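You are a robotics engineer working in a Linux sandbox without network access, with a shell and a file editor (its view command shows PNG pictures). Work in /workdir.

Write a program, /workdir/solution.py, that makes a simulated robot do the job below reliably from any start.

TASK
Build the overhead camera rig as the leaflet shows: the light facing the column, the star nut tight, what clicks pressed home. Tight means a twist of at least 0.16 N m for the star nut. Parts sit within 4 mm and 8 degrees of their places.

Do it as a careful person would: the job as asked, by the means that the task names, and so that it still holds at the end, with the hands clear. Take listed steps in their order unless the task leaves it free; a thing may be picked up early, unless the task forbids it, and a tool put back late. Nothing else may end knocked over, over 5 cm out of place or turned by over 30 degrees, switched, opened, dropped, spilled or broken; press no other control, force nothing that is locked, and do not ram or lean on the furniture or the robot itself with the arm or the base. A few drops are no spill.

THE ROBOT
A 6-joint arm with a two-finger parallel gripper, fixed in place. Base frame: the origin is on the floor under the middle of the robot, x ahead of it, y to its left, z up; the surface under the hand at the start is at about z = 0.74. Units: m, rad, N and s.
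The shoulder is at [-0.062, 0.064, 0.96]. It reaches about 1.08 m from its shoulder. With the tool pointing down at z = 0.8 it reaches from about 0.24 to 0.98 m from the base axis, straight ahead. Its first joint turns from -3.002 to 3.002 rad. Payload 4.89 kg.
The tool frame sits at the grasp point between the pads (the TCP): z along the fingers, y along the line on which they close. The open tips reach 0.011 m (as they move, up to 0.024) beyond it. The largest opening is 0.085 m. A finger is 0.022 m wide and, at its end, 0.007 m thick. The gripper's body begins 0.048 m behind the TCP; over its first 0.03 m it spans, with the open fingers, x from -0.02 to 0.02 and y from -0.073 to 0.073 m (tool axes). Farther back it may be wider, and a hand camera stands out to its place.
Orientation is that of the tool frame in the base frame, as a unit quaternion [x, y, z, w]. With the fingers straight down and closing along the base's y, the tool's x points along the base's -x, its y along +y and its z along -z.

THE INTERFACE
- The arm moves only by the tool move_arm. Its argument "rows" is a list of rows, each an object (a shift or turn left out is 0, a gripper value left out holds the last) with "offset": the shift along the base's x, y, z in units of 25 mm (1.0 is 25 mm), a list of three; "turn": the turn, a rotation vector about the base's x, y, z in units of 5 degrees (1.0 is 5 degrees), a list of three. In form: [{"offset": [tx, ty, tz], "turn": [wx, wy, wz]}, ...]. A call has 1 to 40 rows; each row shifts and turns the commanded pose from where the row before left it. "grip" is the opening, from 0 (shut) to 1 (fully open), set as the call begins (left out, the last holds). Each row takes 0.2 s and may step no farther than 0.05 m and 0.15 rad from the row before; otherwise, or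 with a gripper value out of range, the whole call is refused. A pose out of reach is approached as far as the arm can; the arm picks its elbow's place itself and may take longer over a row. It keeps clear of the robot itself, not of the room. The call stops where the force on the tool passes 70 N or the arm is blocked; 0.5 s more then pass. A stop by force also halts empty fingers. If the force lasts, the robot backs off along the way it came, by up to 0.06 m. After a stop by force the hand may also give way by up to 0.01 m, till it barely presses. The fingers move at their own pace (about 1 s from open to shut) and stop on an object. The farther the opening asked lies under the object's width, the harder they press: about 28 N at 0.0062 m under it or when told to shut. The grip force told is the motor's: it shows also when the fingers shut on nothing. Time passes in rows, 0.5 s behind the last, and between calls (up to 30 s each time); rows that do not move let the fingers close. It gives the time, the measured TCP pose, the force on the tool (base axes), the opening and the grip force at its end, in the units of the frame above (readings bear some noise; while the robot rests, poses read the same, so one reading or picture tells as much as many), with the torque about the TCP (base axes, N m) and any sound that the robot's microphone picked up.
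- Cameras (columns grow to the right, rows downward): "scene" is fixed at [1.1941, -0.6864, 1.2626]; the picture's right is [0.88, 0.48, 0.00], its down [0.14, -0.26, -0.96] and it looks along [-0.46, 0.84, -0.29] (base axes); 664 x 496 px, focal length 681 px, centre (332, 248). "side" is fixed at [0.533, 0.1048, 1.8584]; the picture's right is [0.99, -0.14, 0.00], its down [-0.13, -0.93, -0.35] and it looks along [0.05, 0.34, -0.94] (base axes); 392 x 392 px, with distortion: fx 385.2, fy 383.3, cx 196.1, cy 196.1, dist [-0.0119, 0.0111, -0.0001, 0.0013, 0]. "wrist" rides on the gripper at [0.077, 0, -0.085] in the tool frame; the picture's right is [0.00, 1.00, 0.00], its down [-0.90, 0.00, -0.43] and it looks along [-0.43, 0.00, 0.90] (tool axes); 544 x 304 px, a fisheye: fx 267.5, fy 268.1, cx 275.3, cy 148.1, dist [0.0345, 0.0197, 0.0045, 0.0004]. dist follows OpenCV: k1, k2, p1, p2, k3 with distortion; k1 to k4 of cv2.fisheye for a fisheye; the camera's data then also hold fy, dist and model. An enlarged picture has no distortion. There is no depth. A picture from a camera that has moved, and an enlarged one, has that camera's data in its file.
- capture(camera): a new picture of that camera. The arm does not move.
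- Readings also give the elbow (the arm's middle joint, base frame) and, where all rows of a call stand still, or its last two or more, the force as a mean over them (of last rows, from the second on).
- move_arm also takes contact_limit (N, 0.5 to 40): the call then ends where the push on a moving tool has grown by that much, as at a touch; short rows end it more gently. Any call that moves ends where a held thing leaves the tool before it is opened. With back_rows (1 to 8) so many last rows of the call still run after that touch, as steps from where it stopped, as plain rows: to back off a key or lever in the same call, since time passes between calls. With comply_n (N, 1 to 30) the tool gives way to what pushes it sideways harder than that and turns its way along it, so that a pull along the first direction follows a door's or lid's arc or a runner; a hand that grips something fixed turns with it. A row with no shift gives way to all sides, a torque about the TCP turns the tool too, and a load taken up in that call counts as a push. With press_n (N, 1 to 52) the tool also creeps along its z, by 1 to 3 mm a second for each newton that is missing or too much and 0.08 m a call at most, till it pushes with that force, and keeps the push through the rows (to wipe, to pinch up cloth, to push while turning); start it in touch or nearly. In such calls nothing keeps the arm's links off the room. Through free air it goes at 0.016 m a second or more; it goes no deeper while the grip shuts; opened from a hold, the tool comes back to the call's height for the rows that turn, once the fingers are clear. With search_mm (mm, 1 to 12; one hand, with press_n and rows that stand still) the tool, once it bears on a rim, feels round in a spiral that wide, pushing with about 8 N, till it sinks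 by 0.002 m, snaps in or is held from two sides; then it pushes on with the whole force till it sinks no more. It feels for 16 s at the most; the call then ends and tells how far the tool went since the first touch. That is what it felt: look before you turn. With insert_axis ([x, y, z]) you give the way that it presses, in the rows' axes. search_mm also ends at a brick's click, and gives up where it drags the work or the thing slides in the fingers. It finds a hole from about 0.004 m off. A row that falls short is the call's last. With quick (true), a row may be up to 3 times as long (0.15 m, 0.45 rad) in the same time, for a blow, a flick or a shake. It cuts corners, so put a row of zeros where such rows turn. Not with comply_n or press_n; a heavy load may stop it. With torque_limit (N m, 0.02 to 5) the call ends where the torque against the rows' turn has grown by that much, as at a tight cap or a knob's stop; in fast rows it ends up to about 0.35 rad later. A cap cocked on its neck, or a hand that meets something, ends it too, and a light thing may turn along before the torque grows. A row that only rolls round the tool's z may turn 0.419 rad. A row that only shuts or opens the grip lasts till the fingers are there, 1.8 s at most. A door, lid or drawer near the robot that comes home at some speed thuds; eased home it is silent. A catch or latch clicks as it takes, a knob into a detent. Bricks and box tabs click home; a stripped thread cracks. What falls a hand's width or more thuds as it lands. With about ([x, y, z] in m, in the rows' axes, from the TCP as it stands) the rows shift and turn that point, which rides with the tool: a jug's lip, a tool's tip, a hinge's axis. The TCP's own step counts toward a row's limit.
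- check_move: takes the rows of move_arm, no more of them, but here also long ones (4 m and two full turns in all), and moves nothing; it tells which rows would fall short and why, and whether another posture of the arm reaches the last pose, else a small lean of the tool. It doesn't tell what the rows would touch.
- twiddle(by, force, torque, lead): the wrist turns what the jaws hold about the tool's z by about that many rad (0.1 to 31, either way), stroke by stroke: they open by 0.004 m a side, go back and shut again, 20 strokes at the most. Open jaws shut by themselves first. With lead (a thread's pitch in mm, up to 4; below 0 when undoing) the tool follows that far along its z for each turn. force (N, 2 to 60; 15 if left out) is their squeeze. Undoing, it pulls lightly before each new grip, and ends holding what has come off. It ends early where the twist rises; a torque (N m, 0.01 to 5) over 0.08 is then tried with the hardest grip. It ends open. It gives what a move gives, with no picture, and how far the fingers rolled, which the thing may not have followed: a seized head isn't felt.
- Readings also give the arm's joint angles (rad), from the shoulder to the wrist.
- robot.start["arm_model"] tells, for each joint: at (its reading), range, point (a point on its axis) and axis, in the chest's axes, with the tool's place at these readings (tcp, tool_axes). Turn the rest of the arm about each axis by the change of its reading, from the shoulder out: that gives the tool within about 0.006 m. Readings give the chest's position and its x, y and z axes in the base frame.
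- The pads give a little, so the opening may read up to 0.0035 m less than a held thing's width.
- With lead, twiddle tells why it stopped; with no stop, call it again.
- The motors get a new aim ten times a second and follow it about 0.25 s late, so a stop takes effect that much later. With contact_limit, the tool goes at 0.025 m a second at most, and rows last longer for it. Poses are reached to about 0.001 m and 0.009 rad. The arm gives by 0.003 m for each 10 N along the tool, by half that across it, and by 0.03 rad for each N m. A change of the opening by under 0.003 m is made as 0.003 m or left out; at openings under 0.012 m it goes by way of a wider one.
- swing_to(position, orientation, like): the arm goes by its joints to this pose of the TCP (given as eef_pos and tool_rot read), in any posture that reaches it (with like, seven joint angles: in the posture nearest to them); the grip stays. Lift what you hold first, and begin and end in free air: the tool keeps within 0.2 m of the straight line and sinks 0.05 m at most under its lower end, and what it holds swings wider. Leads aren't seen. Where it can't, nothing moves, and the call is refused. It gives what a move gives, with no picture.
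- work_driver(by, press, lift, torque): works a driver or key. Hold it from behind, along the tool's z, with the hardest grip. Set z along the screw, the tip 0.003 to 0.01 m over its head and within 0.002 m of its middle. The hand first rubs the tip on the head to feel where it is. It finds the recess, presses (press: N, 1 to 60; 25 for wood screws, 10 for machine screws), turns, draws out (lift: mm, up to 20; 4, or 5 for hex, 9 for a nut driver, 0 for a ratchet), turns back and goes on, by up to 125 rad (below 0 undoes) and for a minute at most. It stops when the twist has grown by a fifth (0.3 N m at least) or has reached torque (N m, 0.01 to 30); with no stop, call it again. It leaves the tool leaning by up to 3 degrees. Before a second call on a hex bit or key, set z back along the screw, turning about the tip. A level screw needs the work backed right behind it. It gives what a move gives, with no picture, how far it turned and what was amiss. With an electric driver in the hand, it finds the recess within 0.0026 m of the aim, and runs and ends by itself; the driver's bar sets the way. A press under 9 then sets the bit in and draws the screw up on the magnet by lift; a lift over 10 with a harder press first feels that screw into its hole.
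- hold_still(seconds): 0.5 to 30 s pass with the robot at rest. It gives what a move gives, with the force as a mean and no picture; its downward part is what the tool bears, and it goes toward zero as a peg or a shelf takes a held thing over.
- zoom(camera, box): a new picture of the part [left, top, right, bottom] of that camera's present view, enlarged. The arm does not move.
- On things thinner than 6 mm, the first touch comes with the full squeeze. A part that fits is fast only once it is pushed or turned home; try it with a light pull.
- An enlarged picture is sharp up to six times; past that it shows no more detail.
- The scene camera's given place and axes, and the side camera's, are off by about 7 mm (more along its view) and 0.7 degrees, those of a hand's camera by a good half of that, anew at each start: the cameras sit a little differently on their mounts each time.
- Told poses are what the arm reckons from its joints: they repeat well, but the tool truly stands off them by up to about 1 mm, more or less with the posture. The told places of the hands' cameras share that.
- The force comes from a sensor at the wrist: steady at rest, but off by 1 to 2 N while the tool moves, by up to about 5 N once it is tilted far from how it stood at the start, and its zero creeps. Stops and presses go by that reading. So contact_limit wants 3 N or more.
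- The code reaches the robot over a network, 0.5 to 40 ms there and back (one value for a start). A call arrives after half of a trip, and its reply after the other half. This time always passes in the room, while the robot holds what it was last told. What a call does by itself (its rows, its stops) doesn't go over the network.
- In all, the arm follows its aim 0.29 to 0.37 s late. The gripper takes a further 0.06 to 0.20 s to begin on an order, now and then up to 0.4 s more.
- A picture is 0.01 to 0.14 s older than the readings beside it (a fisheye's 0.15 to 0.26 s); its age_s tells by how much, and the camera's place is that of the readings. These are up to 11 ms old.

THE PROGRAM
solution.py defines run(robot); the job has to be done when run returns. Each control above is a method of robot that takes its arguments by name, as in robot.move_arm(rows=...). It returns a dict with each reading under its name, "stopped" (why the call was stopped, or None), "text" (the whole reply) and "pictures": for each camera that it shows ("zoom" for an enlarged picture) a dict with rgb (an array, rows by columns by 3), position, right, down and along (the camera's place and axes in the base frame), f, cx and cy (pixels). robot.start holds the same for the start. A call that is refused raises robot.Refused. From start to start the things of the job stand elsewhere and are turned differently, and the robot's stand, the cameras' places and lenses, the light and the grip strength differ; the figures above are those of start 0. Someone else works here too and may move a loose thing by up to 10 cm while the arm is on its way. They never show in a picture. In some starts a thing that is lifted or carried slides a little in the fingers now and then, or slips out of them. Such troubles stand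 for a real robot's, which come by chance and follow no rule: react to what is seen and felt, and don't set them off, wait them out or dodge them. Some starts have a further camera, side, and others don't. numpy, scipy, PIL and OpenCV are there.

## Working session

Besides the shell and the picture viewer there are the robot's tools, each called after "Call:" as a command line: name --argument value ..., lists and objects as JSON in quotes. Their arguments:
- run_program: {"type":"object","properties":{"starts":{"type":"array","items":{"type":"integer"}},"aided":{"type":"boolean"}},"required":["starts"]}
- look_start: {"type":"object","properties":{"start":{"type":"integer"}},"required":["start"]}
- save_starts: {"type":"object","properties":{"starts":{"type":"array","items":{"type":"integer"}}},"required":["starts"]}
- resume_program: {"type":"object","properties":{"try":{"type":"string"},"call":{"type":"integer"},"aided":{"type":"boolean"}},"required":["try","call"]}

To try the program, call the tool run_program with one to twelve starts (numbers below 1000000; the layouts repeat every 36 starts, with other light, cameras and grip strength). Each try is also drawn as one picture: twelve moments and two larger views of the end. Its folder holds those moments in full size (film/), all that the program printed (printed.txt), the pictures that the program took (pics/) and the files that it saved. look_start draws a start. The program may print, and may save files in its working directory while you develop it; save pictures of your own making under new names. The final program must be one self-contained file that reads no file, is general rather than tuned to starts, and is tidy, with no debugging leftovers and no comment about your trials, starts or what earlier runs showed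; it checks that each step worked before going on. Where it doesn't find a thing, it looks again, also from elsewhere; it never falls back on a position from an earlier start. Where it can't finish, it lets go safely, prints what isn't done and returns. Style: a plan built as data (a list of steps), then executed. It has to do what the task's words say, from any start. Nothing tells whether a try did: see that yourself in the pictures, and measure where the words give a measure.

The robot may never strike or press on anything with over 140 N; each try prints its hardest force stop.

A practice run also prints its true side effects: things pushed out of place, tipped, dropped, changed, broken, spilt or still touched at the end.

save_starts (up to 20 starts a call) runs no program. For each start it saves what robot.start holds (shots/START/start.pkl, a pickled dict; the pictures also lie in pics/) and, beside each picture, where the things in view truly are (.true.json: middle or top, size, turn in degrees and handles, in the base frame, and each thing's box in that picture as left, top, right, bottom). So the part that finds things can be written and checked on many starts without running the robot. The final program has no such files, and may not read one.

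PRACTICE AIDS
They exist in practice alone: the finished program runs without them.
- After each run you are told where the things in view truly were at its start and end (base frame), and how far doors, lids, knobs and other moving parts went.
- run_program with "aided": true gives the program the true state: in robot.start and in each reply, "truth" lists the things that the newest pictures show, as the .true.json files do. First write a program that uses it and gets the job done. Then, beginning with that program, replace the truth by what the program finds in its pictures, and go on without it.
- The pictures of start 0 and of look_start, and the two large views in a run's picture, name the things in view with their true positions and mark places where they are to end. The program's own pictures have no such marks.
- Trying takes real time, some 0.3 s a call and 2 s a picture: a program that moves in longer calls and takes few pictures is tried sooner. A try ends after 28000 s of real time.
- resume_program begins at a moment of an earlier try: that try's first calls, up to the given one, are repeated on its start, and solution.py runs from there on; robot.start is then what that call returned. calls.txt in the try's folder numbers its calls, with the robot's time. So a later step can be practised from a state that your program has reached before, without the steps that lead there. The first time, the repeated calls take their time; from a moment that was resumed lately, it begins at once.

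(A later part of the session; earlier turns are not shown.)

```bash
cd /workdir; cat dev/j_job.py
```

```text
# ---------------------------------------------------------------- doing the work

PAD_FRICTION, LIGHT_PULL, SQUASH = 0.75, 3.0, 5 * MM


class Builder:
    """Carries out the plan."""

    def __init__(self, robot):
        self.hand = hand = Hand(robot)
        pictures = robot.start['pictures']
        self.bench = Bench(find_table([pictures['scene'], pictures['wrist']], hand.arm.base).pose, hand.arm.base)
        self.scout, self.planned_for, self.fast = Scout(hand, self.bench), None, set()
        self.setbacks = self.detours = self.surveyed = self.reviews = 0
        self.chances = dict.fromkeys(LOOSE, 3)  # how often each part may yet be handled ahead of its step

    def go(self, tool):
        """Travels to a tool pose."""
        goal = self.hand.arm.joints(tool)
        if self.hand.arm.slack(goal) < -0.03 or not self.hand.travel(goal, self.bench.obstacles(), self.bench.table):
            raise Setback('there is no free way')

    def opening_for(self, part, tool, width, back):
        """The widest useful opening with which the fingers pass freely to or from a hold."""
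        way = shifted(np.tile(tool, (4, 1, 1)), -np.outer(np.linspace(0, back, 4), tool[:3, 2]))
        world = self.bench.obstacles(part)
        openings = np.minimum(width + 2 * (SIDE_GAP + np.arange(5) * MM), FULL_OPENING)
        gaps = [min(finger_gap(way, opening, world).min(), (opening - width) / 2 - 3 * MM) for opening in openings]
        return openings[np.argmax(gaps + 0.05 * openings)]

    def take(self, part, transfer, views):
        """Shuts the fingers on a part, after a last look at it."""
        hand, bench = self.hand, self.bench
        tool = bench.poses[part] @ transfer.hold
        opening = self.opening_for(part, tool, transfer.width, transfer.back)
        hand.grip(opening)
        self.go(shifted(tool, -transfer.back * tool[:3, 2]))
        hand.rest()
        near = part.hull[np.linalg.norm(part.hull - transfer.hold[:3, 3], axis=1) < 0.1]
        view, hiders = hand.snap(carry(bench.poses[part], near)), bench.hiders(part)
        fit = refine(part, bench.poses[part], views + [view], hiders, FINE, leeway(3, 0.3 if part is STAND else 5))
        last = refine(part, fit.pose, [view], hiders, FINE[-1:])
        if last.quality < 0.3 - 0.02 * self.setbacks and last.shown > 25:
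            raise Setback(f'the {part.name} has moved')
        bench.poses[part], tool = fit.pose, fit.pose @ transfer.hold
        hand.slide(shifted(tool, -(transfer.back - 0.008) * tool[:3, 2]), 0.05)
        hand.slide(tool, 0.02, contact_limit=6)
        if hand.stopped or not self.clasp(part, transfer.width):
            hand.grip(opening)
            hand.withdraw(transfer.back)
            raise Setback(f'the fingers did not get hold of the {part.name}')
        hand.load = Load(part, inv(hand.tool) @ bench.poses.pop(part), transfer.width if part.squashed else hand.width)
        self.scout.gauge_load()

    def clasp(self, part, width):
        """Shuts the fingers on a part of this width, lightly on a soft one; True if they hold it."""
        hand = self.hand
        if not part.squashed:
            hand.grip(0)
            return hand.squeeze > 5 and abs(hand.width - width) < 4.5 * MM
        for _ in range(3):
            if hand.cradle(width - SQUASH) and hand.squeeze > 1.5:
                return True
            hand.grip(width + 2 * SIDE_GAP)
        return False

    def lift(self, height):
        self.hand.feel_to(shifted(self.hand.tool, height * Z), limit=15)
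        self.scout.check_load()

    def release(self):
        """Lets go of the load where it is and draws back."""
        hand, (part, grip, width) = self.hand, self.hand.load
        back = run_up(part, inv(grip), width)
        self.bench.poses[part], hand.load = hand.tool @ grip, None
        hand.grip(self.opening_for(part, hand.tool, width, back))
        hand.withdraw(back)

    def placement(self, T, rise):
        """Of the equal ways to bring the load down to pose T, the best one's cost and turn."""
        part, grip, width = self.hand.load
        tools, back = T @ part.symmetries @ inv(grip), run_up(part, inv(grip), width)
        costs = access(self.hand, tools, width, back, rise[2], self.bench.obstacles(), least=-1.5 * MM)
        return costs.min(), part.symmetries[costs.argmin()]

    def hover(self, T, rise, points=()):
        """Brings the load over a pose and measures it there; returns its turn and a view that shows the points, too."""
        hand = self.hand
        for _ in range(3):
            cost, symmetry = self.placement(T, rise)
            if cost == np.inf:
                break
            self.go(shifted(T, rise) @ symmetry @ inv(hand.load.grip))
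            before, view = hand.load.grip, self.scout.check_load(points)
            distance, angle = hand.load.part.differ(before, hand.load.grip)
            if distance < 4 * MM and angle < 0.08:
                return symmetry, view
        raise Setback(f'the {hand.load.part.name} cannot be put there as it is held')

    def set_down(self, T):
        """Stands the load at a pose on the table and lets go of it."""
        hand = self.hand
        symmetry, _ = self.hover(T, LIFT * Z)
        hand.settle_at(shifted(T, 8 * MM * Z) @ symmetry @ inv(hand.load.grip))
        hand.slide(shifted(hand.tool, -14 * MM * Z), 0.005, contact_limit=3)
        hand.require_load()
        self.release()

    def height(self, step):
        """How far the load is above its seat."""
        return (inv(self.bench.seat(step)) @ self.hand.tool @ self.hand.load.grip)[2, 3]

    def way_in(self, step):
        """The direction in which the step's part is pressed."""
        return self.bench.poses[STAND][:3, :3] @ spin(Y, step.lean) @ -Z

    def line_up(self, step):
        """Brings the load just over its seat, checking both on the way."""
        hand, bench, depth = self.hand, self.bench, step.depth * MM
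        seat = bench.seat(step)
        mouth = carry(seat, grid([-0.02, 0.02], [-0.02, 0.02], [depth - 0.02, depth]))
        symmetry, view = self.hover(seat, (depth + HOVER) * seat[:3, 2], mouth)
        hiders = bench.hiders(step.onto) + step.part.solids.at(hand.tool @ hand.load.grip)
        fit = refine(step.onto, bench.poses[step.onto], [view], hiders, FINE, leeway(0.7, 0.2))
        if fit.quality > 0.4:
            bench.move(step.onto, fit.pose)
        elif fit.quality < 0.12 and fit.shown > 60:
            raise Setback(f'the {step.onto.name} has moved')
        hand.settle_at(bench.seat(step) @ pose(None, (depth + 3 * MM) * Z) @ symmetry @ inv(hand.load.grip))

    def back_out(self, step):
        self.hand.slide(shifted(self.hand.tool, (step.depth * MM + HOVER - self.height(step)) * Z), 0.03)
        raise Setback(f'the {step.part.name} did not find its way in')

    def lower(self, step):
        """Feels the load down into its seat, searching for the opening if it meets the rim."""
        hand, down = self.hand, -self.bench.seat(step)[:3, 2]
        for attempt in range(4):
            entered = THREAD + 3 * MM if step.twist else np.clip(step.depth / 2, 4, 6 + attempt * step.clicks) * MM
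            for height, speed in ((step.depth * MM - 7 * MM, 0.005), (-1.5 * MM, 0.01)):
                if self.height(step) > max(height, -1.5 * MM) + MM:
                    hand.slide(shifted(hand.tool, (self.height(step) - height) * down), speed, contact_limit=4 + attempt)
                    if hand.stopped:
                        break
            hand.require_load()
            if self.height(step) < entered:
                return
            if attempt in (1, 2):
                hand.bear(down, 9, search_mm=4)
                hand.bear(down, 1)
        self.back_out(step)

    def slip_on(self, step):
        """Lowers a soft load bit by bit, as far as it goes while squeezed; where the rim tips it, moves over its mouth."""
        hand, up, before = self.hand, self.bench.seat(step)[:3, 2], self.hand.clicks
        for attempt in range(9):
            hand.slide(shifted(hand.tool, -min(self.height(step) + MM, 6.5 * MM) * up), 0.006, contact_limit=5)
            if hand.clicks > before:
                return
            self.scout.check_load()
            lean = (hand.tool @ hand.load.grip)[:3, 2] - up
            if self.height(step) < min(2.5 * attempt, step.depth - 4.5) * MM and np.linalg.norm(lean) < 0.15:
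                return
            if np.linalg.norm(lean) > 0.07:
                hand.slide(shifted(hand.tool, -0.012 * lean), 0.005)
        self.back_out(step)

    def press(self, step):
        """Pushes the load home as hard as the hold allows; True if something clicked."""
        hand, before = self.hand, self.hand.clicks
        if step.clicks or step.twist:
            hand.push(self.way_in(step), min(step.force, PAD_FRICTION * hand.squeeze), lambda: hand.clicks > before)
        elif self.height(step) > 1.5 * MM:
            hand.push(self.way_in(step), step.force, lambda: self.height(step) < 0)
        hand.require_load()
        hand.load = hand.load._replace(grip=inv(hand.tool) @ shifted(hand.tool @ hand.load.grip, max(-self.height(step), 0) * Z))
        return hand.clicks > before

    def touch(self, tool):
        """Feels the shut finger tips down onto something at a tool pose."""
        self.hand.grip(0)
        self.go(shifted(tool, LIFT * Z))
        self.hand.slide(shifted(tool, -4 * MM * Z), 0.01, contact_limit=4)

    def tamp(self, step):
        """Presses a part that stands in its seat with the shut finger tips."""
        hand, bench, before = self.hand, self.bench, self.hand.clicks
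        top = carry(bench.poses[step.part], step.part.corners[:, 2].max() * Z[None])
        tools = fingertips_on(top, [0, 15, 30])
        costs = access(hand, tools, 0, 0, LIFT, bench.obstacles(step.part)) + 3 * angle_between(tools[:, :3, 2], -Z)
        if costs.min() == np.inf:
            raise Setback(f'there is no way to press on the {step.part.name}')
        self.touch(tools[costs.argmin()])
        hand.push(self.way_in(step), step.force, lambda: hand.clicks > before)
        hand.slide(shifted(hand.tool, LIFT * Z), 0.05)

    def drag(self, part):
        """Draws a part that the fingers cannot get around to a freer place; False if there is no way to."""
        hand, bench = self.hand, self.bench
        plan = plan_drag(hand, bench, part) and self.scout.locate(part) and plan_drag(hand, bench, part)
        if not plan:
            return False
        tool, shift = plan
        self.touch(tool)
        force = 6 + 2 * STEP_FOR[part].weight
        hand.bear(-Z, force)
        start, legs = hand.tool, int(np.linalg.norm(shift) / 0.02)
        for _ in range(legs):
            hand.slide(shifted(hand.tool, shift / legs), 0.02, press_n=force, insert_axis=(-Z).tolist())
            if hand.stopped or (start - hand.tool)[2, 3] > 10 * MM:
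                break
        bench.poses[part] = shifted(bench.poses[part], (hand.tool - start)[:3, 3] * (0.6, 0.6, 0))
        hand.bear(-Z, 1, rows=8)
        hand.slide(shifted(hand.tool, LIFT * Z), 0.05)
        return True

    def secure(self):
        """Tries the column with a light pull at the nut; if a joint of it has let go, sets it upright and presses it home."""
        hand, bench, nut = self.hand, self.bench, STEP_FOR[NUT]
        weight = sum(step.weight for step in PLAN if step.part in bench.rig or bench.at_seat(step.part))
        for attempt in range(6):
            if not hand.load:
                views = self.scout.view_seat(nut)
                self.scout.sits(nut, views)
                self.take(NUT, plan_regrip(hand, bench, nut), views)
            if hand.tug(weight + LIGHT_PULL) and (hand.clicks >= 0 or attempt > 1):
                hand.pops, hand.clicks = 0, max(hand.clicks, 0)
                return
            held = hand.tool @ hand.load.grip
            hand.settle_at(pose(frame(Z, held[:3, 0]), (*bench.seat(PLAN[0])[:2, 3], held[2, 3])) @ inv(hand.load.grip))
            if not self.press(nut):
                self.release()
                self.tamp(nut)
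        raise Setback('the column does not hold')

    def free_roll(self):
        """The range of the last joint within which the hand can turn where it is."""
        hand = self.hand
        q = np.tile(hand.q, (121, 1))
        q[:, 5] = np.linspace(hand.arm.low[5] + 0.1, hand.arm.high[5] - 0.1, len(q))
        world = self.bench.obstacles(BOOM, SILVER_COLUMN)
        gaps = np.minimum(hand.arm.gap(q, world), finger_gap(hand.arm.tool(q), hand.load.width + 3 * SIDE_GAP, world))
        blocked = q[gaps < min(2 * MM, gaps[np.abs(q[:, 5] - hand.q[5]).argmin()] - MM), 5]
        return max([q[0, 5], *blocked[blocked < hand.q[5]] + 0.05]), min([q[-1, 5], *blocked[blocked > hand.q[5]] - 0.05])

    def unwind(self):
        """Takes the twist off the nut; if it has made a joint of the column let go, squares that up."""
        if self.hand.twist > 0.12:
            self.hand.roll(-0.025)
        if self.hand.pops:
            self.hand.roll(-PLAY, 0.012)

    def regrip(self, step, height):
        """Opens, turns back by whole points of the star, goes down to the nut's height and shuts again."""
        hand, point = self.hand, np.pi / 3
        self.unwind()
        if hand.pops:
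            self.secure()
        back = np.floor((hand.q[5] - self.free_roll()[0]) / point) * point
        hand.grip(hand.load.width + 3 * SIDE_GAP)
        hand.roll(-back, 0.4, self.height(step) - height)
        hand.grip(0)
        if abs(hand.width - hand.load.width) > 3 * MM:
            raise Setback('the fingers have lost the star nut')

    def screw(self, step):
        """Runs the held nut down, stroke by stroke, and tightens it."""
        hand, height = self.hand, self.height(step)
        for _ in range(60):
            if self.free_roll()[1] - hand.q[5] < 0.8:
                self.regrip(step, max(height, 0))
            start, end = hand.q[5], self.free_roll()[1]
            stroke = min(end - start, 5.2)
            if hand.twist < 0.07:
                hand.roll(stroke, 0.13, stroke / 2 / np.pi * PITCH, torque_limit=0.07)
            for creep in range(60):
                if hand.twist >= step.twist:
                    self.unwind()
                    return self.secure()
                if end - hand.q[5] < 0.03 or (creep > 8 and hand.twist < 0.07):
                    break
                hand.roll(0.025 if hand.twist > 0.15 else 0.05)
            height -= (hand.q[5] - start) / 2 / np.pi * PITCH
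            if height < -THREAD:
                break
        raise Setback('the star nut does not get tight')

    def set_aside(self, part, keep_out=Solids()):
        """Moves a part to a free place; False if there is no way to."""
        views = self.scout.locate(part)
        transfer = plan_transfer(self.hand, self.bench, part, True, keep_out, self.setbacks / 2)
        if transfer.cost == np.inf:
            return False
        self.take(part, transfer, views)
        self.lift(LIFT)
        self.set_down(transfer.stopover)
        return True

    def shift_stand(self, urge=0, wanted=()):
        """Draws the stand to where the rig is better built and these parts are better taken; False if it stays."""
        hand, bench = self.hand, self.bench
        pull = plan_shift(hand, bench, urge, wanted)
        if pull is None:
            return False
        for part in pull.blockers:
            if not self.set_aside(part, pull.swept):
                self.clear_for(part)
                raise Setback(f'the {part.name} is still in the way of the stand')
        self.take(STAND, plan_hold(hand, bench, STAND, extra=pull.costs), [])
        hand.follow(pull.way[1:] @ inv(pull.way[0]) @ hand.tool, contact_limit=35)
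        self.release()
        bench.poses[STAND], moved = pull.way[0], bench.poses[STAND]
        bench.move(STAND, moved)
        self.scout.measure_stand()
        return True

    def make_room(self):
        """Draws the stand clear of the wall, if the rig cannot well be built where it is."""
        if self.planned_for is None or STAND.differ(self.planned_for, self.bench.poses[STAND])[0] > 5 * MM:
            for _ in range(4):
                if not self.shift_stand():
                    break
            self.planned_for = self.bench.poses[STAND]

    def clear_for(self, part):
        """Sets aside a neighbour that keeps the fingers from a part, else draws the part out; False if neither can be done."""
        around = part.solids.at(self.bench.poses[part]).grown(0.06)
        return any(self.set_aside(other, around) for other in blockers_of(self.hand, self.bench, part)) or self.drag(part)

    def free_early(self, step):
        """Frees a part that is not yet due, unless that will be easier after the next steps; True if something was moved."""
        stages = [self.bench.foreseen(earlier) for earlier in self.missing()[:self.missing().index(step)]]
        costs = [pick_cost(self.hand, stage, step.part) for stage in stages]
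        if min(costs) == np.inf:
            return self.clear_for(step.part)
        return costs[0] < min(costs) + 0.5 and self.set_aside(step.part)

    def think_ahead(self):
        """Deals with the parts that would be hard to take once the rig has grown."""
        for step in self.missing()[1:]:
            while self.chances[step.part] and step.part in self.bench.poses:
                if not hemmed_in(self.hand, self.bench, step):
                    self.chances[step.part] = 0
                    break
                self.chances[step.part] -= 1
                if not self.free_early(step):
                    self.chances[step.part] += 1
                    break

    def unblock(self, step):
        """Moves what keeps the step's part from being brought to its seat: the stand, a neighbour or the part itself."""
        hand, bench, part = self.hand, self.bench, step.part
        free = self.detours > 1 and plan_transfer(hand, bench, part, aside=True).cost < np.inf
        if free or seat_costs(hand, bench, step).min() == np.inf:
            self.shift_stand(urge=3)
        elif blockers_of(hand, bench, part) or not self.shift_stand(wanted=[part]):
            if not self.clear_for(part):
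                hand.arm.margin = max(hand.arm.margin - ARM_MARGIN / 2, -ARM_MARGIN / 2)
                raise Setback(f'there is no way to take the {part.name}')

    def take_in_seat(self, step, views):
        """Takes hold of a part in its seat and tries with a light pull whether it has clicked home."""
        self.take(step.part, plan_regrip(self.hand, self.bench, step), views)
        if step.clicks and self.hand.tug(step.weight + LIGHT_PULL / (3 if step.part is BATTERY else 1)):
            self.fast.add(step.part)

    def bring(self, step):
        """Takes the step's part and brings it into its seat; False if it only got as far as a stopover."""
        hand, bench, part = self.hand, self.bench, step.part
        views = self.scout.locate(part)
        across, height, tilt, turn = self.scout.misfit(step, bench.poses[part])
        if across < 3.5 * MM and -5 * MM < height < step.depth * MM - 2 * MM and max(tilt, turn) < 0.12:
            self.take_in_seat(step, views)
        else:
            rise = max(LIFT, bench.at_seat(part) * (step.depth * MM + HOVER - height))
            transfer = plan_transfer(hand, bench, part, whim=self.setbacks / 2)
            if transfer.cost == np.inf:
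                self.unblock(step)
                return False
            self.take(part, transfer, views)
            self.fast.discard(part)
            self.lift(rise)
            if transfer.stopover is not None:
                self.set_down(transfer.stopover)
                return False
            self.line_up(step)
        if part not in self.fast:
            (self.slip_on if part.squashed else self.lower)(step)
        return True

    def loosened(self, step):
        """Whether a joint of the column has been heard letting go and not going home again."""
        return NUT in self.fast and self.hand.pops > 0 and self.hand.clicks < step.clicks

    def make_fast(self, step):
        """Goes on until the step's click has been heard and every joint that let go is home again; True if that took work."""
        hand, worked = self.hand, False
        for attempt in range(3):
            if self.loosened(step):
                self.secure()
                self.release()
                worked = True
            pressed_in_vain = step.part.squashed and attempt == 2 and self.setbacks > 2
            if hand.clicks >= step.clicks or not step.clicks or step.part in self.fast or pressed_in_vain:
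                self.fast.add(step.part)
                return worked or attempt > 0
            if attempt < 2 and not self.loosened(step):
                self.tamp(step)
        if step.part.reversible:  # it may be upside down, which does not show: unless it is fast, lift it out to turn it over
            self.take_in_seat(step, self.scout.locate(step.part))
            if step.part not in self.fast:
                hand.load = hand.load._replace(grip=step.part.upended(hand.load.grip))
                self.lift(LIFT)
        raise Setback(f'the {step.part.name} did not click')

    def seated(self, step):
        return self.scout.sits(step, self.scout.view_seat(step), step.clicks and step.part in self.fast)

    def advance(self, step):
        """Takes the step's part one move nearer to its seat; adds it to the rig once it is seen to sit."""
        hand, bench, scout, part = self.hand, self.bench, self.scout, step.part
        if not scout.measure_seat(step) and not bench.at_seat(part):
            if step.onto is not STAND:
                bench.rig = [member for member in bench.rig if member not in bench.built_on(step.onto)]
            raise Setback(f'the {step.onto.name} is not in its place')
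        self.make_room()
        self.think_ahead()
        placed = bench.at_seat(part) and (part in self.fast or not (step.clicks or step.twist))
        if not (placed and self.seated(step)):
            if not self.bring(step):
                self.detours += 1
                if self.detours > 5:
                    raise Setback(f'the {part.name} gets no nearer to its place')
                return
            if step.twist:
                self.screw(step)
                self.fast.add(part)
            elif part not in self.fast and not part.squashed and self.press(step) and not hand.pops:
                self.fast.add(part)
            self.release()
            if part.squashed and hand.clicks < 1:
                self.tamp(step)
            if not self.seated(step):
                raise Setback(f'the {part.name} does not sit')
        if self.make_fast(step) and not self.seated(step):
            raise Setback(f'the {part.name} does not sit any more')
        bench.rig.append(part)
        owed = self.loosened(step) * (step.clicks - hand.clicks)
        hand.clicks, hand.pops = -owed, owed if NUT in self.fast else hand.pops
        self.setbacks = self.detours = self.surveyed = 0
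        hand.arm.margin = ARM_MARGIN

    def review(self):
        """Looks over what tops the finished rig; a part that does not sit any more is taken off the list of what is done."""
        bench, steps = self.bench, [STEP_FOR[part] for part in (WEIGHT, BATTERY, WINDSCREEN)]
        points = np.concatenate([carry(bench.poses[part], part.hull[::4]) for part in bench.built_on(BOOM)])
        views = self.scout.inspect(BOOM, carry(inv(bench.poses[BOOM]), points), 3)
        for step in steps:
            if not self.scout.sits(step, views, proven=True):
                bench.rig.remove(step.part)

    def nearest_rest(self):
        """A pose on the table to which the load can be brought as it is held; a little higher if the fingers stand out."""
        hand, bench, (part, grip, _) = self.hand, self.bench, self.hand.load
        for rests in (part.rests, [(inv(bench.table) @ hand.tool @ grip)[:3, :3]]):
            places = list(bench.resting_places(part, rests, hand.tool[:3, 3]))
            for spare in np.arange(4) * 6 * MM:
                poses = [shifted(T, spare * Z) for T in places]
                costs = [self.placement(T, LIFT * Z)[0] + self.setbacks * hand.rng.random() for T in poses]
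                if min(costs, default=np.inf) < np.inf:
                    return poses[np.argmin(costs)]
        raise Setback(f'there is no way to set the {part.name} down')

    def let_go(self):
        """Frees the hand: leaves the load in its seat if it is in there, else sets it down on the table."""
        hand, bench = self.hand, self.bench
        if not hand.load:
            return
        hand.rest()
        part, step = hand.load.part, STEP_FOR.get(hand.load.part)
        T = hand.tool @ hand.load.grip
        if not hand.holds_load():
            hand.load = None
            if step and not bench.at_seat(part, T):
                return self.scout.look_around()
            bench.poses[part] = T
            return hand.spread(bench.obstacles())
        if not step or (bench.at_seat(part, T) and self.height(step) < step.depth * MM):
            return self.release()
        self.set_down(self.nearest_rest())

    def missing(self):
        return [step for step in PLAN if step.part not in self.bench.rig]

    def proceed(self):
        """Does the next thing that is due; False when nothing is left."""
        self.let_go()
        if STAND not in self.bench.poses:
            self.scout.explore()
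        elif self.setbacks >= self.surveyed + 3:
            self.surveyed = self.setbacks
            self.scout.look_around()
        elif self.missing():
            self.advance(self.missing()[0])
        elif self.reviews < 3 and self.hand.clicks < 0:
            self.reviews += 0.5
            self.secure()
        elif self.reviews < 3:
            self.review()
            self.reviews += 1 if self.missing() else 3
        else:
            return False
        return True

    def leave(self):
        """Frees the hand and takes it clear of the work; False while it is not."""
        self.let_go()
        if STAND in self.bench.poses:
            self.scout.stand_back()
        return False

    def persist(self, action, rounds, patience):
        """Repeats an action as long as it has more to do, and tries it again after a setback of any kind."""
        for _ in range(rounds):
            try:
                if not action():
                    return
            except Exception as setback:
                print('setback:', setback)
                self.setbacks += 1
                if self.setbacks > patience:
                    return


def run(robot):
    builder = Builder(robot)
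    builder.persist(builder.proceed, rounds=120, patience=10)
    builder.persist(builder.leave, rounds=6, patience=20)
    undone = [step.part.name for step in builder.missing()] + ['pressing the column home'] * (builder.hand.clicks < 0)
    if undone:
        print('not done:', ', '.join(undone))
```

```bash
cd /workdir; cat dev/f_motion.py
```

```text
# ---------------------------------------------------------------- moving

class Setback(Exception):
    """Something did not work as planned; the step may be tried again."""


Load = namedtuple('Load', 'part grip width')  # a part in the fingers, its pose in the tool frame, the opening that holds it


def finger_gap(tools, opening, world):
    balls = finger_balls(opening)
    return (world.distance(carry(tools, balls[:, :3]), 0.05) - balls[:, 3]).min(axis=-1)


class Hand:
    """The robot's latest readings and its moves."""

    def __init__(self, robot):
        self.robot, self.arm, self.rng = robot, Arm(robot.start), np.random.default_rng(1)
        self.load, self.clicks, self.pops, self.barred = None, 0, 0, []
        self.note(robot.start)
        self.eye, self.idle = Eye(robot.start['pictures']['wrist'], self.tool), self.wrench

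    def note(self, reply):
        self.tool = pose(Rotation.from_quat(reply['tool_rot']).as_matrix(), reply['eef_pos'])
        self.q, self.width = np.delete(reply['joint angles'], 2), reply['width']
        self.wrench = np.array([reply.get('mean force', reply['wrist_force']), reply['ft_torque']])
        self.squeeze, self.stopped = reply['gripper_force'], reply.get('stopped')
        self.listen(reply)

    def listen(self, reply):
        """Counts the joints heard letting go (pops), and those heard going home less these (clicks)."""
        heard = ' '.join(re.findall(r'heard: (.*)', reply.get('text', '')))
        self.pops += heard.count('pop')
        self.clicks += heard.count('snap') + heard.count('click') - heard.count('pop')

    @property
    def pull(self):
        return (self.idle - self.wrench)[0, 2]

    @property
    def twist(self):
        return (self.idle - self.wrench)[1] @ self.tool[:3, 2]

    def holds_load(self):
        return self.squeeze > (1 if self.load.part.squashed else 2) and self.width > self.load.width / 2

    def require_load(self):
        if not self.holds_load():
            raise Setback(f'the {self.load.part.name} has left the fingers')

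    def call(self, control, **arguments):
        reply = getattr(self.robot, control)(**arguments)
        self.note(reply)
        if 'mean force' in reply and self.squeeze < 1:
            self.idle = self.wrench

    def rest(self, seconds=0.5):
        self.call('hold_still', seconds=seconds)

    def grip(self, opening):
        self.call('move_arm', rows=[{}], grip=float(np.clip(opening / FULL_OPENING, 0, 1)))

    def cradle(self, opening):
        """Shuts the fingers to an opening on something soft and lets them come to rest; False if they do not."""
        self.grip(opening)
        readings = [(self.width, self.squeeze)]
        for _ in range(5):
            self.rest()
            readings.append((self.width, self.squeeze))
            if len(readings) > 2 and (np.ptp(readings[-3:], axis=0) < (1.2 * MM, 2)).all():
                return True
        return False

    def follow(self, tools, **options):
        """Takes the tool through these poses, one row each."""
        shifts, turns = steps_between(np.concatenate([self.tool[None], tools]))
        self.call('move_arm', rows=[{'offset': (shift / 0.025).tolist(), 'turn': (np.degrees(turn) / 5).tolist()}
                                    for shift, turn in zip(shifts, turns)], **options)

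    def slide(self, goal, speed=0.1, **options):
        """Takes the tool straight to a pose."""
        shift, turn = goal[:3, 3] - self.tool[:3, 3], rotvec(goal[:3, :3] @ self.tool[:3, :3].T)
        count = int(np.clip(np.ceil(max(np.linalg.norm(shift) / (0.2 * speed), np.linalg.norm(turn) / 0.08)), 1, 40))
        shares = np.arange(1, count + 1) / count
        self.follow(pose(spin(turn, shares) @ self.tool[:3, :3], self.tool[:3, 3] + shares[:, None] * shift), **options)

    def withdraw(self, distance):
        self.slide(shifted(self.tool, -distance * self.tool[:3, 2]), 0.06)

    def spread(self, world):
        """Opens the fingers as far as there is room."""
        openings = np.linspace(self.width, FULL_OPENING, 6)
        gaps = np.array([finger_gap(self.tool, opening, world) for opening in openings])
        self.grip(openings[np.minimum.accumulate(gaps) >= min(gaps[0], 3 * MM)][-1])

    def roll(self, angle, pace=0.13, advance=0, **options):
        """Turns the tool about its own axis, by `pace` a row, while it advances along it."""
        shares = np.linspace(0, 1, int(np.clip(np.ceil(abs(angle) / pace), 1, 40)) + 1)[1:]
        self.follow(self.tool @ pose(spin(Z, shares * angle), np.outer(shares, advance * Z)), **options)

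    def bear(self, way, force, rows=4, **options):
        self.call('move_arm', rows=[{}] * rows, press_n=float(force), insert_axis=way.tolist(), **options)

    def push(self, way, most, enough):
        """Presses along a way, harder and harder, until that is enough or the tool slides on; then eases off."""
        for force in np.append(np.arange(6, most - 1, 4), most):
            before = self.tool[:3, 3]
            self.bear(way, force)
            if enough() or self.stopped or (force > 16 and (self.tool[:3, 3] - before) @ way > 4 * MM):
                break
        self.bear(way, 1, rows=8)

    def relax(self):
        """Gives way until what the fingers hold no longer pushes the tool sideways."""
        for _ in range(6):
            sideways = (self.wrench - self.idle)[0] * (1, 1, 0)
            if np.linalg.norm(sideways) < 1.5:
                break
            self.follow(np.array([shifted(self.tool, 0.2 * MM * sideways)] * 4))

    def tug(self, limit):
        """Pulls upward with up to this force: True if what the fingers hold stays, False if it comes along."""
        self.relax()
        start, pops = self.tool[2, 3], self.pops
        for _ in range(24):
            self.follow(np.array([shifted(self.tool, MM * Z)] * 4))
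            if self.pops > pops or self.tool[2, 3] - start > 3 * MM:
                break
            if self.pull > limit:
                self.bear(-Z, 1, rows=8)
                return self.pops == pops
        return False

    def settle_at(self, goal):
        """Brings the tool to a nearby pose, closely."""
        for _ in range(2):
            distance, angle = apart(self.tool, goal)
            if distance > 0.5 * MM or angle > 0.006:
                self.slide(goal, 0.04)

    def gap(self, q, world):
        """The least free distance of arm, fingers and load in each posture."""
        tools = self.arm.tool(q)
        gap = np.minimum(self.arm.gap(q, world), finger_gap(tools, self.width, world))
        if self.load:
            hull = carry(tools @ self.load.grip, self.load.part.hull)
            gap = np.minimum(gap, np.minimum(world.distance(hull, 0.05), self.arm.forearm_gap(q, hull)).min(axis=-1))
        return gap

    def roomy(self, q, world):
        """Which postures leave room to open and shut the fingers."""
        gaps = [finger_gap(self.arm.tool(q), opening, world) for opening in (0, FULL_OPENING / 2)]
        return np.min([self.gap(q, world) - 0.008, *gaps], axis=0) > 0.01

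    def effort(self, q):
        return np.abs(q - self.q) @ (1, 1, 1, 0.6, 0.6, 0.35)

    def path_cost(self, path, world, table):
        """The cost of a way through these postures; infinite if it comes too near anything."""
        legs = [np.linspace(a, b, 3 + int(np.abs(b - a) @ (40, 40, 30, 20, 15, 8))) for a, b in zip(path, path[1:])]
        q = np.concatenate(legs)
        for barred in self.barred:
            off = np.abs(q - barred).max(axis=1)
            if off.min() < min(0.12, 0.9 * off[0]):
                return np.inf
        track, gap = self.arm.tool(q)[:, :3, 3], self.gap(q, world)
        travel = np.r_[0, np.cumsum(np.linalg.norm(np.diff(track, axis=0), axis=1))]
        needed = np.minimum(gap[0] + 0.15 * travel, gap[-1] + 0.15 * (travel[-1] - travel)) - 3 * MM
        if (gap < np.minimum(needed, 0.02)).any():
            return np.inf
        overhang = np.maximum(-0.28 - carry(inv(table), track)[:, 1], 0).max() if self.load else 0
        return np.abs(np.diff(path, axis=0)).max(axis=1).sum() + 0.7 * len(legs) + 3 * travel[-1] + 20 * overhang

    def detour(self, goal, table, shares, wildness):
        """Random postures at these shares of the way to the goal, drawn up and away from the wall."""
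        low, high = np.array([(0, -0.08, 0), (0, 0.02, 0.1)]) + wildness * np.array([(-0.2, -0.25, 0), (0.2, 0, 0.25)])
        aside = self.rng.uniform(low, high) + 0.3 * wildness * self.rng.uniform(low, high, (len(shares), 3))
        q = self.q + np.outer(shares, goal - self.q)
        q[:, 3:] += self.rng.normal(size=(len(q), 3)) * 0.6 * wildness * self.rng.random()
        line = self.tool[:3, 3] + np.outer(shares, self.arm.tool(goal)[:3, 3] - self.tool[:3, 3])
        return self.arm.joints(pose(self.arm.tool(q)[:, :3, :3], line + aside @ table[:3, :3].T))

    def route(self, goal, world, table):
        """Postures that lead to the goal through free air, or None."""
        best, found = (self.path_cost([self.q, goal], world, table), [goal]), 0
        if best[0] < np.inf and not self.load:
            return best[1]
        for attempt in range(600):
            shares = [(0.5,), (0,), (1,), (0, 1), (0.15, 0.85), (0, 0.5, 1)][attempt % 6]
            vias = self.detour(goal, table, shares, min(attempt / 200, 1) * self.rng.random() ** 0.5)
            if (self.arm.slack(vias) < 0).any() or self.gap(vias, world).min() < 0.01:
                continue
            cost = self.path_cost([self.q, *vias, goal], world, table)
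            best, found = min(best, (cost, [*vias, goal]), key=lambda option: option[0]), found + (cost < np.inf)
            if found >= 6 or (found and attempt > 60):
                break
        return best[1] if best[0] < np.inf else None

    def way_out(self, q, world):
        """A posture with more room, a short straight way from q; None if q has room or there is none."""
        T, gap = self.arm.tool(q), self.gap(q, world)
        if gap > 0.012:
            return None
        lengths, ways = np.linspace(0.005, 0.06, 12), np.r_[sphere_points(120)[:70], [Z, -T[:3, 2]]]
        options = self.arm.joints(pose(T[:3, :3], T[:3, 3] + ways[:, None] * lengths[:, None]))
        usable = (self.arm.slack(options) > 0) & (np.abs(options - q).max(axis=-1) < 0.6)
        gaps = np.where(usable, self.gap(np.where(usable[..., None], options, q), world), -1)
        worth = np.where(np.minimum.accumulate(gaps, axis=1) > gap - 0.5 * MM, np.minimum(gaps, 0.02) - 0.08 * lengths, -1)
        return options.reshape(-1, 6)[worth.argmax()] if worth.max() > gap else None

    def travel(self, goal, world, table):
        """Goes to a posture through free air, feeling its way out of and into tight places; False if there is no way."""
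        outlet, inlet = self.way_out(self.q, world), self.way_out(goal, world)
        if outlet is not None:
            self.feel_to(self.arm.tool(outlet))
        for _ in range(6):
            path = self.route(goal if inlet is None else inlet, world, table)
            if path is None:
                break
            if all(self.swing(q) for q in path):
                if inlet is not None:
                    self.feel_to(self.arm.tool(goal))
                return True
        return False

    def feel_to(self, goal, limit=8):
        """Slides to a pose; on meeting something, backs off a little."""
        start = self.tool
        self.slide(goal, 0.025, contact_limit=limit)
        if self.stopped:
            reason = self.stopped
            self.slide(shifted(self.tool, 0.5 * (start - self.tool)[:3, 3]), 0.04)
            raise Setback(f'the hand was stopped: {reason}')

    def swing(self, q):
        """Goes to a posture with all joints moving evenly; False if the arm will not go that way."""
        way = self.arm.tool(np.linspace(self.q, q, 21))
        shifts, turns = steps_between(way)
        count = int(np.ceil(20 * max(np.linalg.norm(shifts, axis=1).max() / 0.04, np.linalg.norm(turns, axis=1).max() / 0.12)))
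        for leg in np.array_split(np.linspace(self.q, q, count + 3)[1:], 1 + count // 36):
            paces = np.cumsum([0.3, 0.7] + [1] * (len(leg) - 2) + [0.7, 0.3])
            self.follow(self.arm.tool(self.q + np.outer(paces / paces[-1], leg[-1] - self.q)))
            if self.load:
                self.require_load()
            if self.stopped or np.abs(self.q - leg[-1]).max() > 0.1:
                self.barred.append(self.q + 0.12 * unit(q - self.q))
                if re.search('force|blocked', self.stopped or ''):
                    raise Setback(f'the arm was stopped on its way: {self.stopped}')
                return False
        return True

    def postures(self, tools):
        """The tool poses that can be used: their indices and their joint angles."""
        q = self.arm.joints(tools)
        usable = np.flatnonzero(self.arm.slack(q) > 0)
        return usable, q[usable]

    def snap(self, points):
        """An enlarged picture of these points from where the hand is."""
        lens = self.eye.lens
        spots = pixels(lens, carry(inv(nudged(self.tool @ self.eye.mount, self.eye.error)), points))
        size = np.array(lens['rgb'].shape[1::-1])
        low, high = np.clip([spots.min(axis=0), spots.max(axis=0)], 0, size)
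        half = np.clip((high - low).max() / 2 + 8, 55, size[1] / 2)
        middle = np.clip((low + high) / 2, half, size - half)
        reply = self.robot.zoom(camera='wrist', box=[int(v) for v in np.r_[middle - half, middle + half]])
        self.listen(reply)
        return View(reply['pictures']['zoom'], self.eye, self.width)

    def look(self, points, distance, world, table, hiders, elevations=(35, 50, 65, 80), unlike=()):
        """Goes where the camera sees these points, from a side unlike the given views', and takes a picture."""
        target = points.mean(axis=0)
        up, around = np.radians(np.meshgrid(elevations, np.arange(0, 360, 20))).reshape(2, -1)
        sides = np.c_[np.cos(up) * np.cos(around), np.cos(up) * np.sin(around), np.sin(up)]
        eyes = np.concatenate([target + sides * distance * far for far in (1, 1.35, 1.9)])
        hiders = hiders.between(target, 0.1 + np.ptp(points, axis=0).max(), eyes)
        cost = np.array([8 * hiders.hide(points, eye).mean() for eye in eyes])
        cost += np.add.outer([0, 1, 3], 1.5 * (up > max(1.3, up.min() + 0.6))).ravel()
        for view in unlike:
            cost += 6 * ramp(angle_between(eyes - target, view.camera[:3, 3] - target), 0.3 + 0.09 / distance, 0.2)
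        aims = (spin(Z, np.radians(np.arange(0, 360, 20)))[:, None] @ spin(X, np.array([-0.15, 0.1]))).reshape(-1, 3, 3)
        cameras = pose(frame(target - eyes, X + 0.01 * Y)[:, None] @ aims, eyes[:, None]).reshape(-1, 4, 4)
        which, q = self.postures(cameras @ inv(self.eye.mount))
        seen = carry(inv(cameras[which]), points)
        right, down = np.abs(seen[..., 0]) / seen[..., 2], seen[..., 1] / seen[..., 2]
        lost = (np.abs(down) > 0.55) | (right > 0.6) | ((down > 0.14) & (right > self.width * 3.5 - 0.03))
        cost = cost[which // len(aims)] + 8 * lost.mean(axis=1) + self.effort(q) + 2 * ramp(self.arm.slack(q), 0.15, 0)
        order, tries = np.argsort(cost), 0
        for chunk in np.array_split(order, 1 + len(order) // 150):
            for k in chunk[self.roomy(q[chunk], world)][:3] if len(chunk) else ():
                if self.travel(q[k], world, table):
                    self.rest()
                    return self.snap(points)
                tries += 1
            if tries > 5:
                break
        return None
```

```bash
cd /workdir; cat dev/i_eyes.py
```

```text
# ---------------------------------------------------------------- looking at the work

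GOOD_FIT, STEADY = 0.42, np.r_[COARSE, FINE[-3:]]


class Scout:
    """Finds and measures things with the hand camera, and keeps the bench's notes up to date."""

    def __init__(self, hand, bench):
        self.hand, self.bench, self.rng = hand, bench, hand.rng
        self.overview, self.wrong, self.skew = [], [], np.zeros(3)

    def caution(self, height, margin):
        """The room, with everything on the table up to this height taken as filled."""
        return self.bench.room(margin) + Solids.box((-0.6, -0.35, 0), (0.6, 0, height)).at(self.bench.table)

    def survey(self, world):
        """Overlapping views of the whole table, from other sides than the last time."""
        hand, table, views = self.hand, self.bench.table, []
        for x in np.linspace(-0.48, 0.48, 7) * (-1 if (inv(table) @ hand.tool)[0, 3] > 0 else 1):
            patch = carry(table, grid(x + np.linspace(-0.15, 0.15, 4), np.linspace(-0.33, 0.015, 5), [0.01]))
            view = hand.look(patch, 0.37, world, table, self.bench.hiders(*LOOSE), (62, 72, 82), views[-1:] + self.overview)
            views += [view] if view else []
        if not views:
            raise Setback('there is no way to see the table')
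        self.overview = views
        return views

    def explore(self):
        """Finds the table, the stand, the hand camera's error and every part."""
        hand, bench = self.hand, self.bench
        hand.grip(FULL_OPENING)
        views = self.survey(self.caution(0.13, 0.025))
        hand.eye.cast = colour_cast([view.rgb for view in views])
        rough = find_table([view.picture for view in views], hand.arm.base).pose
        bench.table = refine(TABLE, rough, views, blurs=np.r_[10, 8, 6, 4, 3, 2] * MM, tie=FLAT).pose
        fits = search(STAND, views, bench.feet(0.008, bench.table[:3, 3], 0.5), self.rng, count=3)
        if not fits:
            raise Setback('the stand is not to be seen')
        stand, close = fits[0], []
        points = carry(stand.pose, grid(np.linspace(-0.11, 0.11, 4), np.linspace(-0.06, 0.06, 3), [0.03]))
        for _ in range(8):
            view = hand.look(points, 0.24, self.caution(0.13, 0.01), bench.table, bench.room(), (45, 60, 80), close)
            close += [view] if view else []
            if len(close) >= 5:
                stand = calibrate(stand.pose, close, self.rng)
                if stand.quality > 0.62:
                    break
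        if len(close) < 5 or stand.quality < 0.55:
            hand.eye.error = np.zeros(6)
            raise Setback('the views of the stand do not agree')
        bench.table = levelled(refine(TABLE, bench.table, views, blurs=np.r_[6, 4, 3, 2] * MM, tie=FLAT).pose)
        bench.poses[STAND] = stand.pose
        for board in BOARDS:
            fits = search(board, views, bench.feet(0.012), self.rng, bench.hiders(), count=4)
            if fits:
                bench.poses[board] = refine(board, levelled(fits[0].pose), views, bench.hiders(), tie=FLAT).pose
        bench.identify(LOOSE, views, bench.feet(), self.rng)

    def stand_back(self):
        """Takes the hand well above the table's front edge."""
        hand, table, world = self.hand, self.bench.table, self.bench.obstacles()
        spots = carry(table, grid(np.linspace(-0.4, 0.4, 9), [-0.3], [0.36]))
        _, q = hand.postures(pose(spin(Z, np.arange(8) * np.pi / 4)[:, None] @ INVERTED, spots).reshape(-1, 4, 4))
        q = q[hand.gap(q, world) > 0.03]
        if not any(hand.travel(goal, world, table) for goal in q[np.argsort(hand.effort(q))][:12:2]):
            raise Setback('there is no free way back')

    def look_around(self):
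        """Finds the stand and all loose parts anew; looks for those that are not on the table on top of the rig."""
        bench = self.bench
        self.stand_back()
        self.hand.grip(FULL_OPENING)
        height = max(0.13, *(carry(bench.poses[part], part.hull)[:, 2].max() - TABLE_HEIGHT for part in bench.rig))
        views = self.survey(self.caution(height, 4 * MM))
        hiders = bench.room()
        noted = refine(STAND, bench.poses[STAND], views, hiders, tie=FLAT)
        feet = bench.feet(0.008, bench.poses[STAND][:3, 3], 0.15) * (1, 1, 0) + TABLE_HEIGHT * Z
        found = max([noted] + search(STAND, views, feet, self.rng, hiders, count=3), key=lambda fit: fit.quality)
        bench.move(STAND, noted.pose if noted.quality > 0.9 * found.quality else levelled(found.pose))
        bench.identify([part for part in LOOSE if part not in bench.built_on(STAND)], views, bench.feet(), self.rng, self.wrong)
        lost = [part for part in LOOSE if part not in bench.poses]
        if lost and BOOM in bench.rig:
            views = self.inspect(BOOM, carry(inv(bench.poses[BOOM]), bench.perches()[::3]), 3)
            self.follow_up(BOOM, views)
            bench.identify(lost, views, bench.perches(), self.rng, self.wrong)

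    def inspect(self, part, points=None, count=2, unlike=(), through=None):
        """Close views of a part, or of some points in its frame, from different sides."""
        bench, views = self.bench, []
        if not self.hand.load and self.hand.width < FULL_OPENING - 3 * MM:
            self.hand.spread(bench.obstacles())
        points = carry(bench.poses[part], part.hull[::3] if points is None else points)
        distance = max(0.17, 1.1 * np.ptp(points, axis=0).max())
        for _ in range(count):
            view = self.hand.look(points, distance, bench.obstacles(), bench.table, bench.hiders(part, through),
                                  unlike=[*unlike, *views])
            views += [view] if view else []
        if not views:
            raise Setback(f'there is no way to see the {part.name}')
        return views

    def best_fit(self, part, views):
        """The part's pose near where it was noted, in whichever way it rests."""
        bench = self.bench
        guess, hiders = bench.poses[part], bench.hiders(part)
        fits = [refine(part, guess, views, hiders)]
        fits += sift(part, scattered(part, guess, self.rng, 10, 25), views, self.rng, hiders, 2)
        fits += search(part, views, bench.feet(0.005, part.middle(guess), 0.04), self.rng, hiders, count=4)
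        fit = max(fits, key=lambda fit: bench.likelihood(part, fit))
        return refine(part, part.righted(fit.pose, guess), views, hiders, FINE)

    def locate(self, part):
        """Measures a loose part closely, and looks around again if it is not as noted; returns the views."""
        bench = self.bench
        for attempt in range(5):
            if part in bench.poses:
                views = self.inspect(part)
                fit = self.best_fit(part, views)
                if 0.6 * GOOD_FIT < fit.quality < GOOD_FIT:
                    bench.poses[part] = fit.pose
                    views = self.inspect(part, unlike=views)
                    fit = self.best_fit(part, views)
                if fit.quality > GOOD_FIT - 0.03 * attempt:
                    bench.poses[part] = fit.pose
                    return views + self.orient_light(views) if part is LIGHT else views
                bench.last_seen[part] = bench.poses.pop(part)
                self.wrong = self.wrong[-2:] + [(part, bench.last_seen[part])]
            self.look_around()
        self.wrong = []
        raise Setback(f'the {part.name} is not to be found')

    def orient_light(self, views):
        """Notes which of the light's faces has the dots; returns the further views that this took."""
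        bench, more = self.bench, []
        for _ in range(4):
            vote = light_vote(bench.poses[LIGHT], views + more, bench.hiders(LIGHT))
            if abs(vote) > 0.2:
                bench.poses[LIGHT] = bench.poses[LIGHT] @ turned(Z, 180 * (vote < 0))
                return more
            more += self.inspect(LIGHT, count=1, unlike=views + more)
        raise Setback('neither face of the light is to be seen')

    def measure_stand(self):
        """Measures the stand and moves the notes of the whole rig with it."""
        bench = self.bench
        for _ in range(3):
            views = self.inspect(STAND, grid(np.linspace(-0.11, 0.11, 4), np.linspace(-0.07, 0.07, 3), [0.02]))
            hiders, guess = bench.hiders(STAND), bench.poses[STAND]
            fits = sift(STAND, scattered(STAND, guess, self.rng, (20, 20, 0), (0, 0, 10)), views, self.rng, hiders, 2)
            fit = max((refine(STAND, levelled(T), views, hiders, tie=FLAT) for T in [guess] + [fit.pose for fit in fits]),
                      key=lambda fit: fit.quality)
            if fit.quality > 0.5:
                return bench.move(STAND, fit.pose)
            self.look_around()
        raise Setback('the stand is not to be found')

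    def follow_up(self, base, views):
        """Measures a part of the rig anew, if the views show enough of it; False if they don't show it as expected."""
        bench, hiders = self.bench, self.bench.hiders(base)
        if base in (CAMERA, MICROPHONE):
            tie = leeway(0.7, (0.4, 0.4, 4)) if self.follow_up(BOOM, views) else leeway((3, 3, 0.7), (1, 1, 4))
            guess = base.aligned(bench.seat(STEP_FOR[base]), bench.poses[base])
            fit = refine(base, guess, views, bench.hiders(base), STEADY, tie)
        else:
            guess, tie = bench.poses[base], FLAT if base is STAND else leeway((4, 4, 0.7), (1, 1, 3))
            others = scattered(base, guess, self.rng, 6, (1.5, 1.5, 2), count=1500)
            others = others[distinct(base, others, likeness(base, others, views, 1.5 * MM), 3, 3 * MM)]
            fits = [refine(base, levelled(T) if base is STAND else T, views, hiders, STEADY, tie) for T in [guess, *others]]
            fit = max([fits[0]] + [fit for fit in fits[1:] if fit.quality > 1.15 * fits[0].quality], key=lambda fit: fit.quality)
        if fit.quality < GOOD_FIT - 0.08 or fit.shown < 80:
            return False
        bench.move(base, fit.pose)
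        return True

    def surroundings(self, step, within):
        """Points of the rig near a step's seat, in the frame of the part that takes it."""
        bench, seat = self.bench, (np.array(step.at) + step.depth * Z) * MM
        points = step.onto.hull
        if step.onto in (CAMERA, MICROPHONE):
            points = np.r_[points, carry(inv(bench.poses[step.onto]) @ bench.poses[BOOM], BOOM.hull)]
        return points[np.linalg.norm(points - seat, axis=1) < within]

    def measure_seat(self, step):
        """Measures the place that takes the step's part; False if the part that offers it is not to be seen there."""
        views = self.inspect(step.onto, self.surroundings(step, 0.09))
        if self.follow_up(step.onto, views):
            return True
        self.measure_stand()
        return self.follow_up(step.onto, self.inspect(step.onto, self.surroundings(step, 0.12), 3, views))

    def check_load(self, points=()):
        """Measures how the part sits in the fingers; returns the view, which also shows the given points."""
        hand, (part, grip, _) = self.hand, self.hand.load
        hand.rest()
        hand.require_load()
        if part.squashed:
            part, grip = part.squashed, part.aligned(grip, turned(Z, 89))
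        guess, hiders, blurs = hand.tool @ shifted(grip, self.skew), self.bench.hiders(), STEADY[2:]
        near = carry(guess, part.hull[np.linalg.norm(carry(grip, part.hull), axis=1) < 0.09])
        view = hand.snap(np.concatenate([near, np.reshape(points, (-1, 3))]))
        tie = leeway((3, 0.5, 3), (0.7, 4, 0.7), grip[:3, :3].T)
        fit = refine(part, guess, [view], hiders, blurs, tie)
        slips = scattered(part, guess, self.rng, (10, 0, 10), (0, 25, 0), hand.tool[:3, :3])
        slips = slips[distinct(part, slips, likeness(part, slips, [view], 1.5 * MM), 5, 3 * MM)]
        tips = hand.tool @ pose(None, tip_reach(hand.width) * Z)
        tipped = tips @ turned(Y, [-30, -15, 15, 30]) @ inv(tips) @ guess
        for other in (refine(part, T, [view], hiders, blurs, tie) for T in [*slips, *tipped]):
            if other.quality > 1.15 * fit.quality + 0.03 and other.shown > 0.5 * fit.shown:
                fit = other
        hand.load = hand.load._replace(grip=shifted(inv(hand.tool) @ fit.pose, -self.skew))
        return view

    def gauge_load(self):
        """Notes by how much a part just taken seems nearer or farther than it is, because the squeeze has changed its size."""
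        hand, (part, grip, _) = self.hand, self.hand.load
        self.skew = np.zeros(3)
        if part.squashed:
            self.check_load()
            sight = unit(part.middle(grip) - hand.eye.mount[:3, 3])
            self.skew = sight * (sight @ (part.middle(hand.load.grip) - part.middle(grip)))
            hand.load = hand.load._replace(grip=shifted(hand.load.grip, -self.skew))

    def misfit(self, step, T):
        """How a pose of the step's part lies to its seat: offset across, height, tilt, turn."""
        seat = self.bench.seat(step)
        relative = inv(seat) @ step.part.aligned(T, seat)
        turn = 0 if step.twist else abs(np.arctan2(relative[1, 0], relative[0, 0]))
        return np.hypot(*relative[:2, 3]), relative[2, 3], angle_between(relative[:3, 2], Z), turn

    def view_seat(self, step):
        """Views of the step's part in its seat and of what bears it."""
        seated = step.part.hull[::3] + np.array(step.at) * MM
        return self.inspect(step.onto, np.r_[seated, self.surroundings(step, 0.06)[::2]], through=step.part)

    def sits(self, step, views, proven=False):
        """Whether the views show the step's part in its seat; notes its pose. For a proven part only a clear misfit counts."""
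        bench, part = self.bench, step.part
        doubt = 1 if self.follow_up(step.onto, views) else 2.5
        seat, hiders = bench.seat(step), bench.hiders(part)
        starts = [seat @ turned(Z, degrees) for degrees in ((0, 20, 40) if step.twist else (0,))]
        tie = leeway((1.5 * doubt, 1.5 * doubt, 1.5), (2, 2, 4) if part is BOOM else (1, 1, 6))
        home = max((refine(part, T, views, hiders, STEADY, tie) for T in starts), key=lambda fit: fit.quality)
        astray = sift(part, scattered(part, seat, self.rng, 8, 12), views, self.rng, hiders, 2)
        fit = max([home] + [fit._replace(quality=fit.quality / 1.2) for fit in astray], key=lambda fit: fit.quality)
        T = fit.pose if step.twist else part.aligned(part.righted(fit.pose, seat), seat)
        bench.poses[part] = T @ turned(Z, 180) if part is LIGHT and light_vote(T, views, hiders) < -0.2 else T
        across, height, tilt, turn = self.misfit(step, bench.poses[part])
        errors = np.hypot(across / doubt, height) / (3.3 * MM), max(tilt, turn) / np.radians(6.5), 0.3 / max(fit.quality, 0.01)
        return max(errors) < (1.6 if proven else 1)
```

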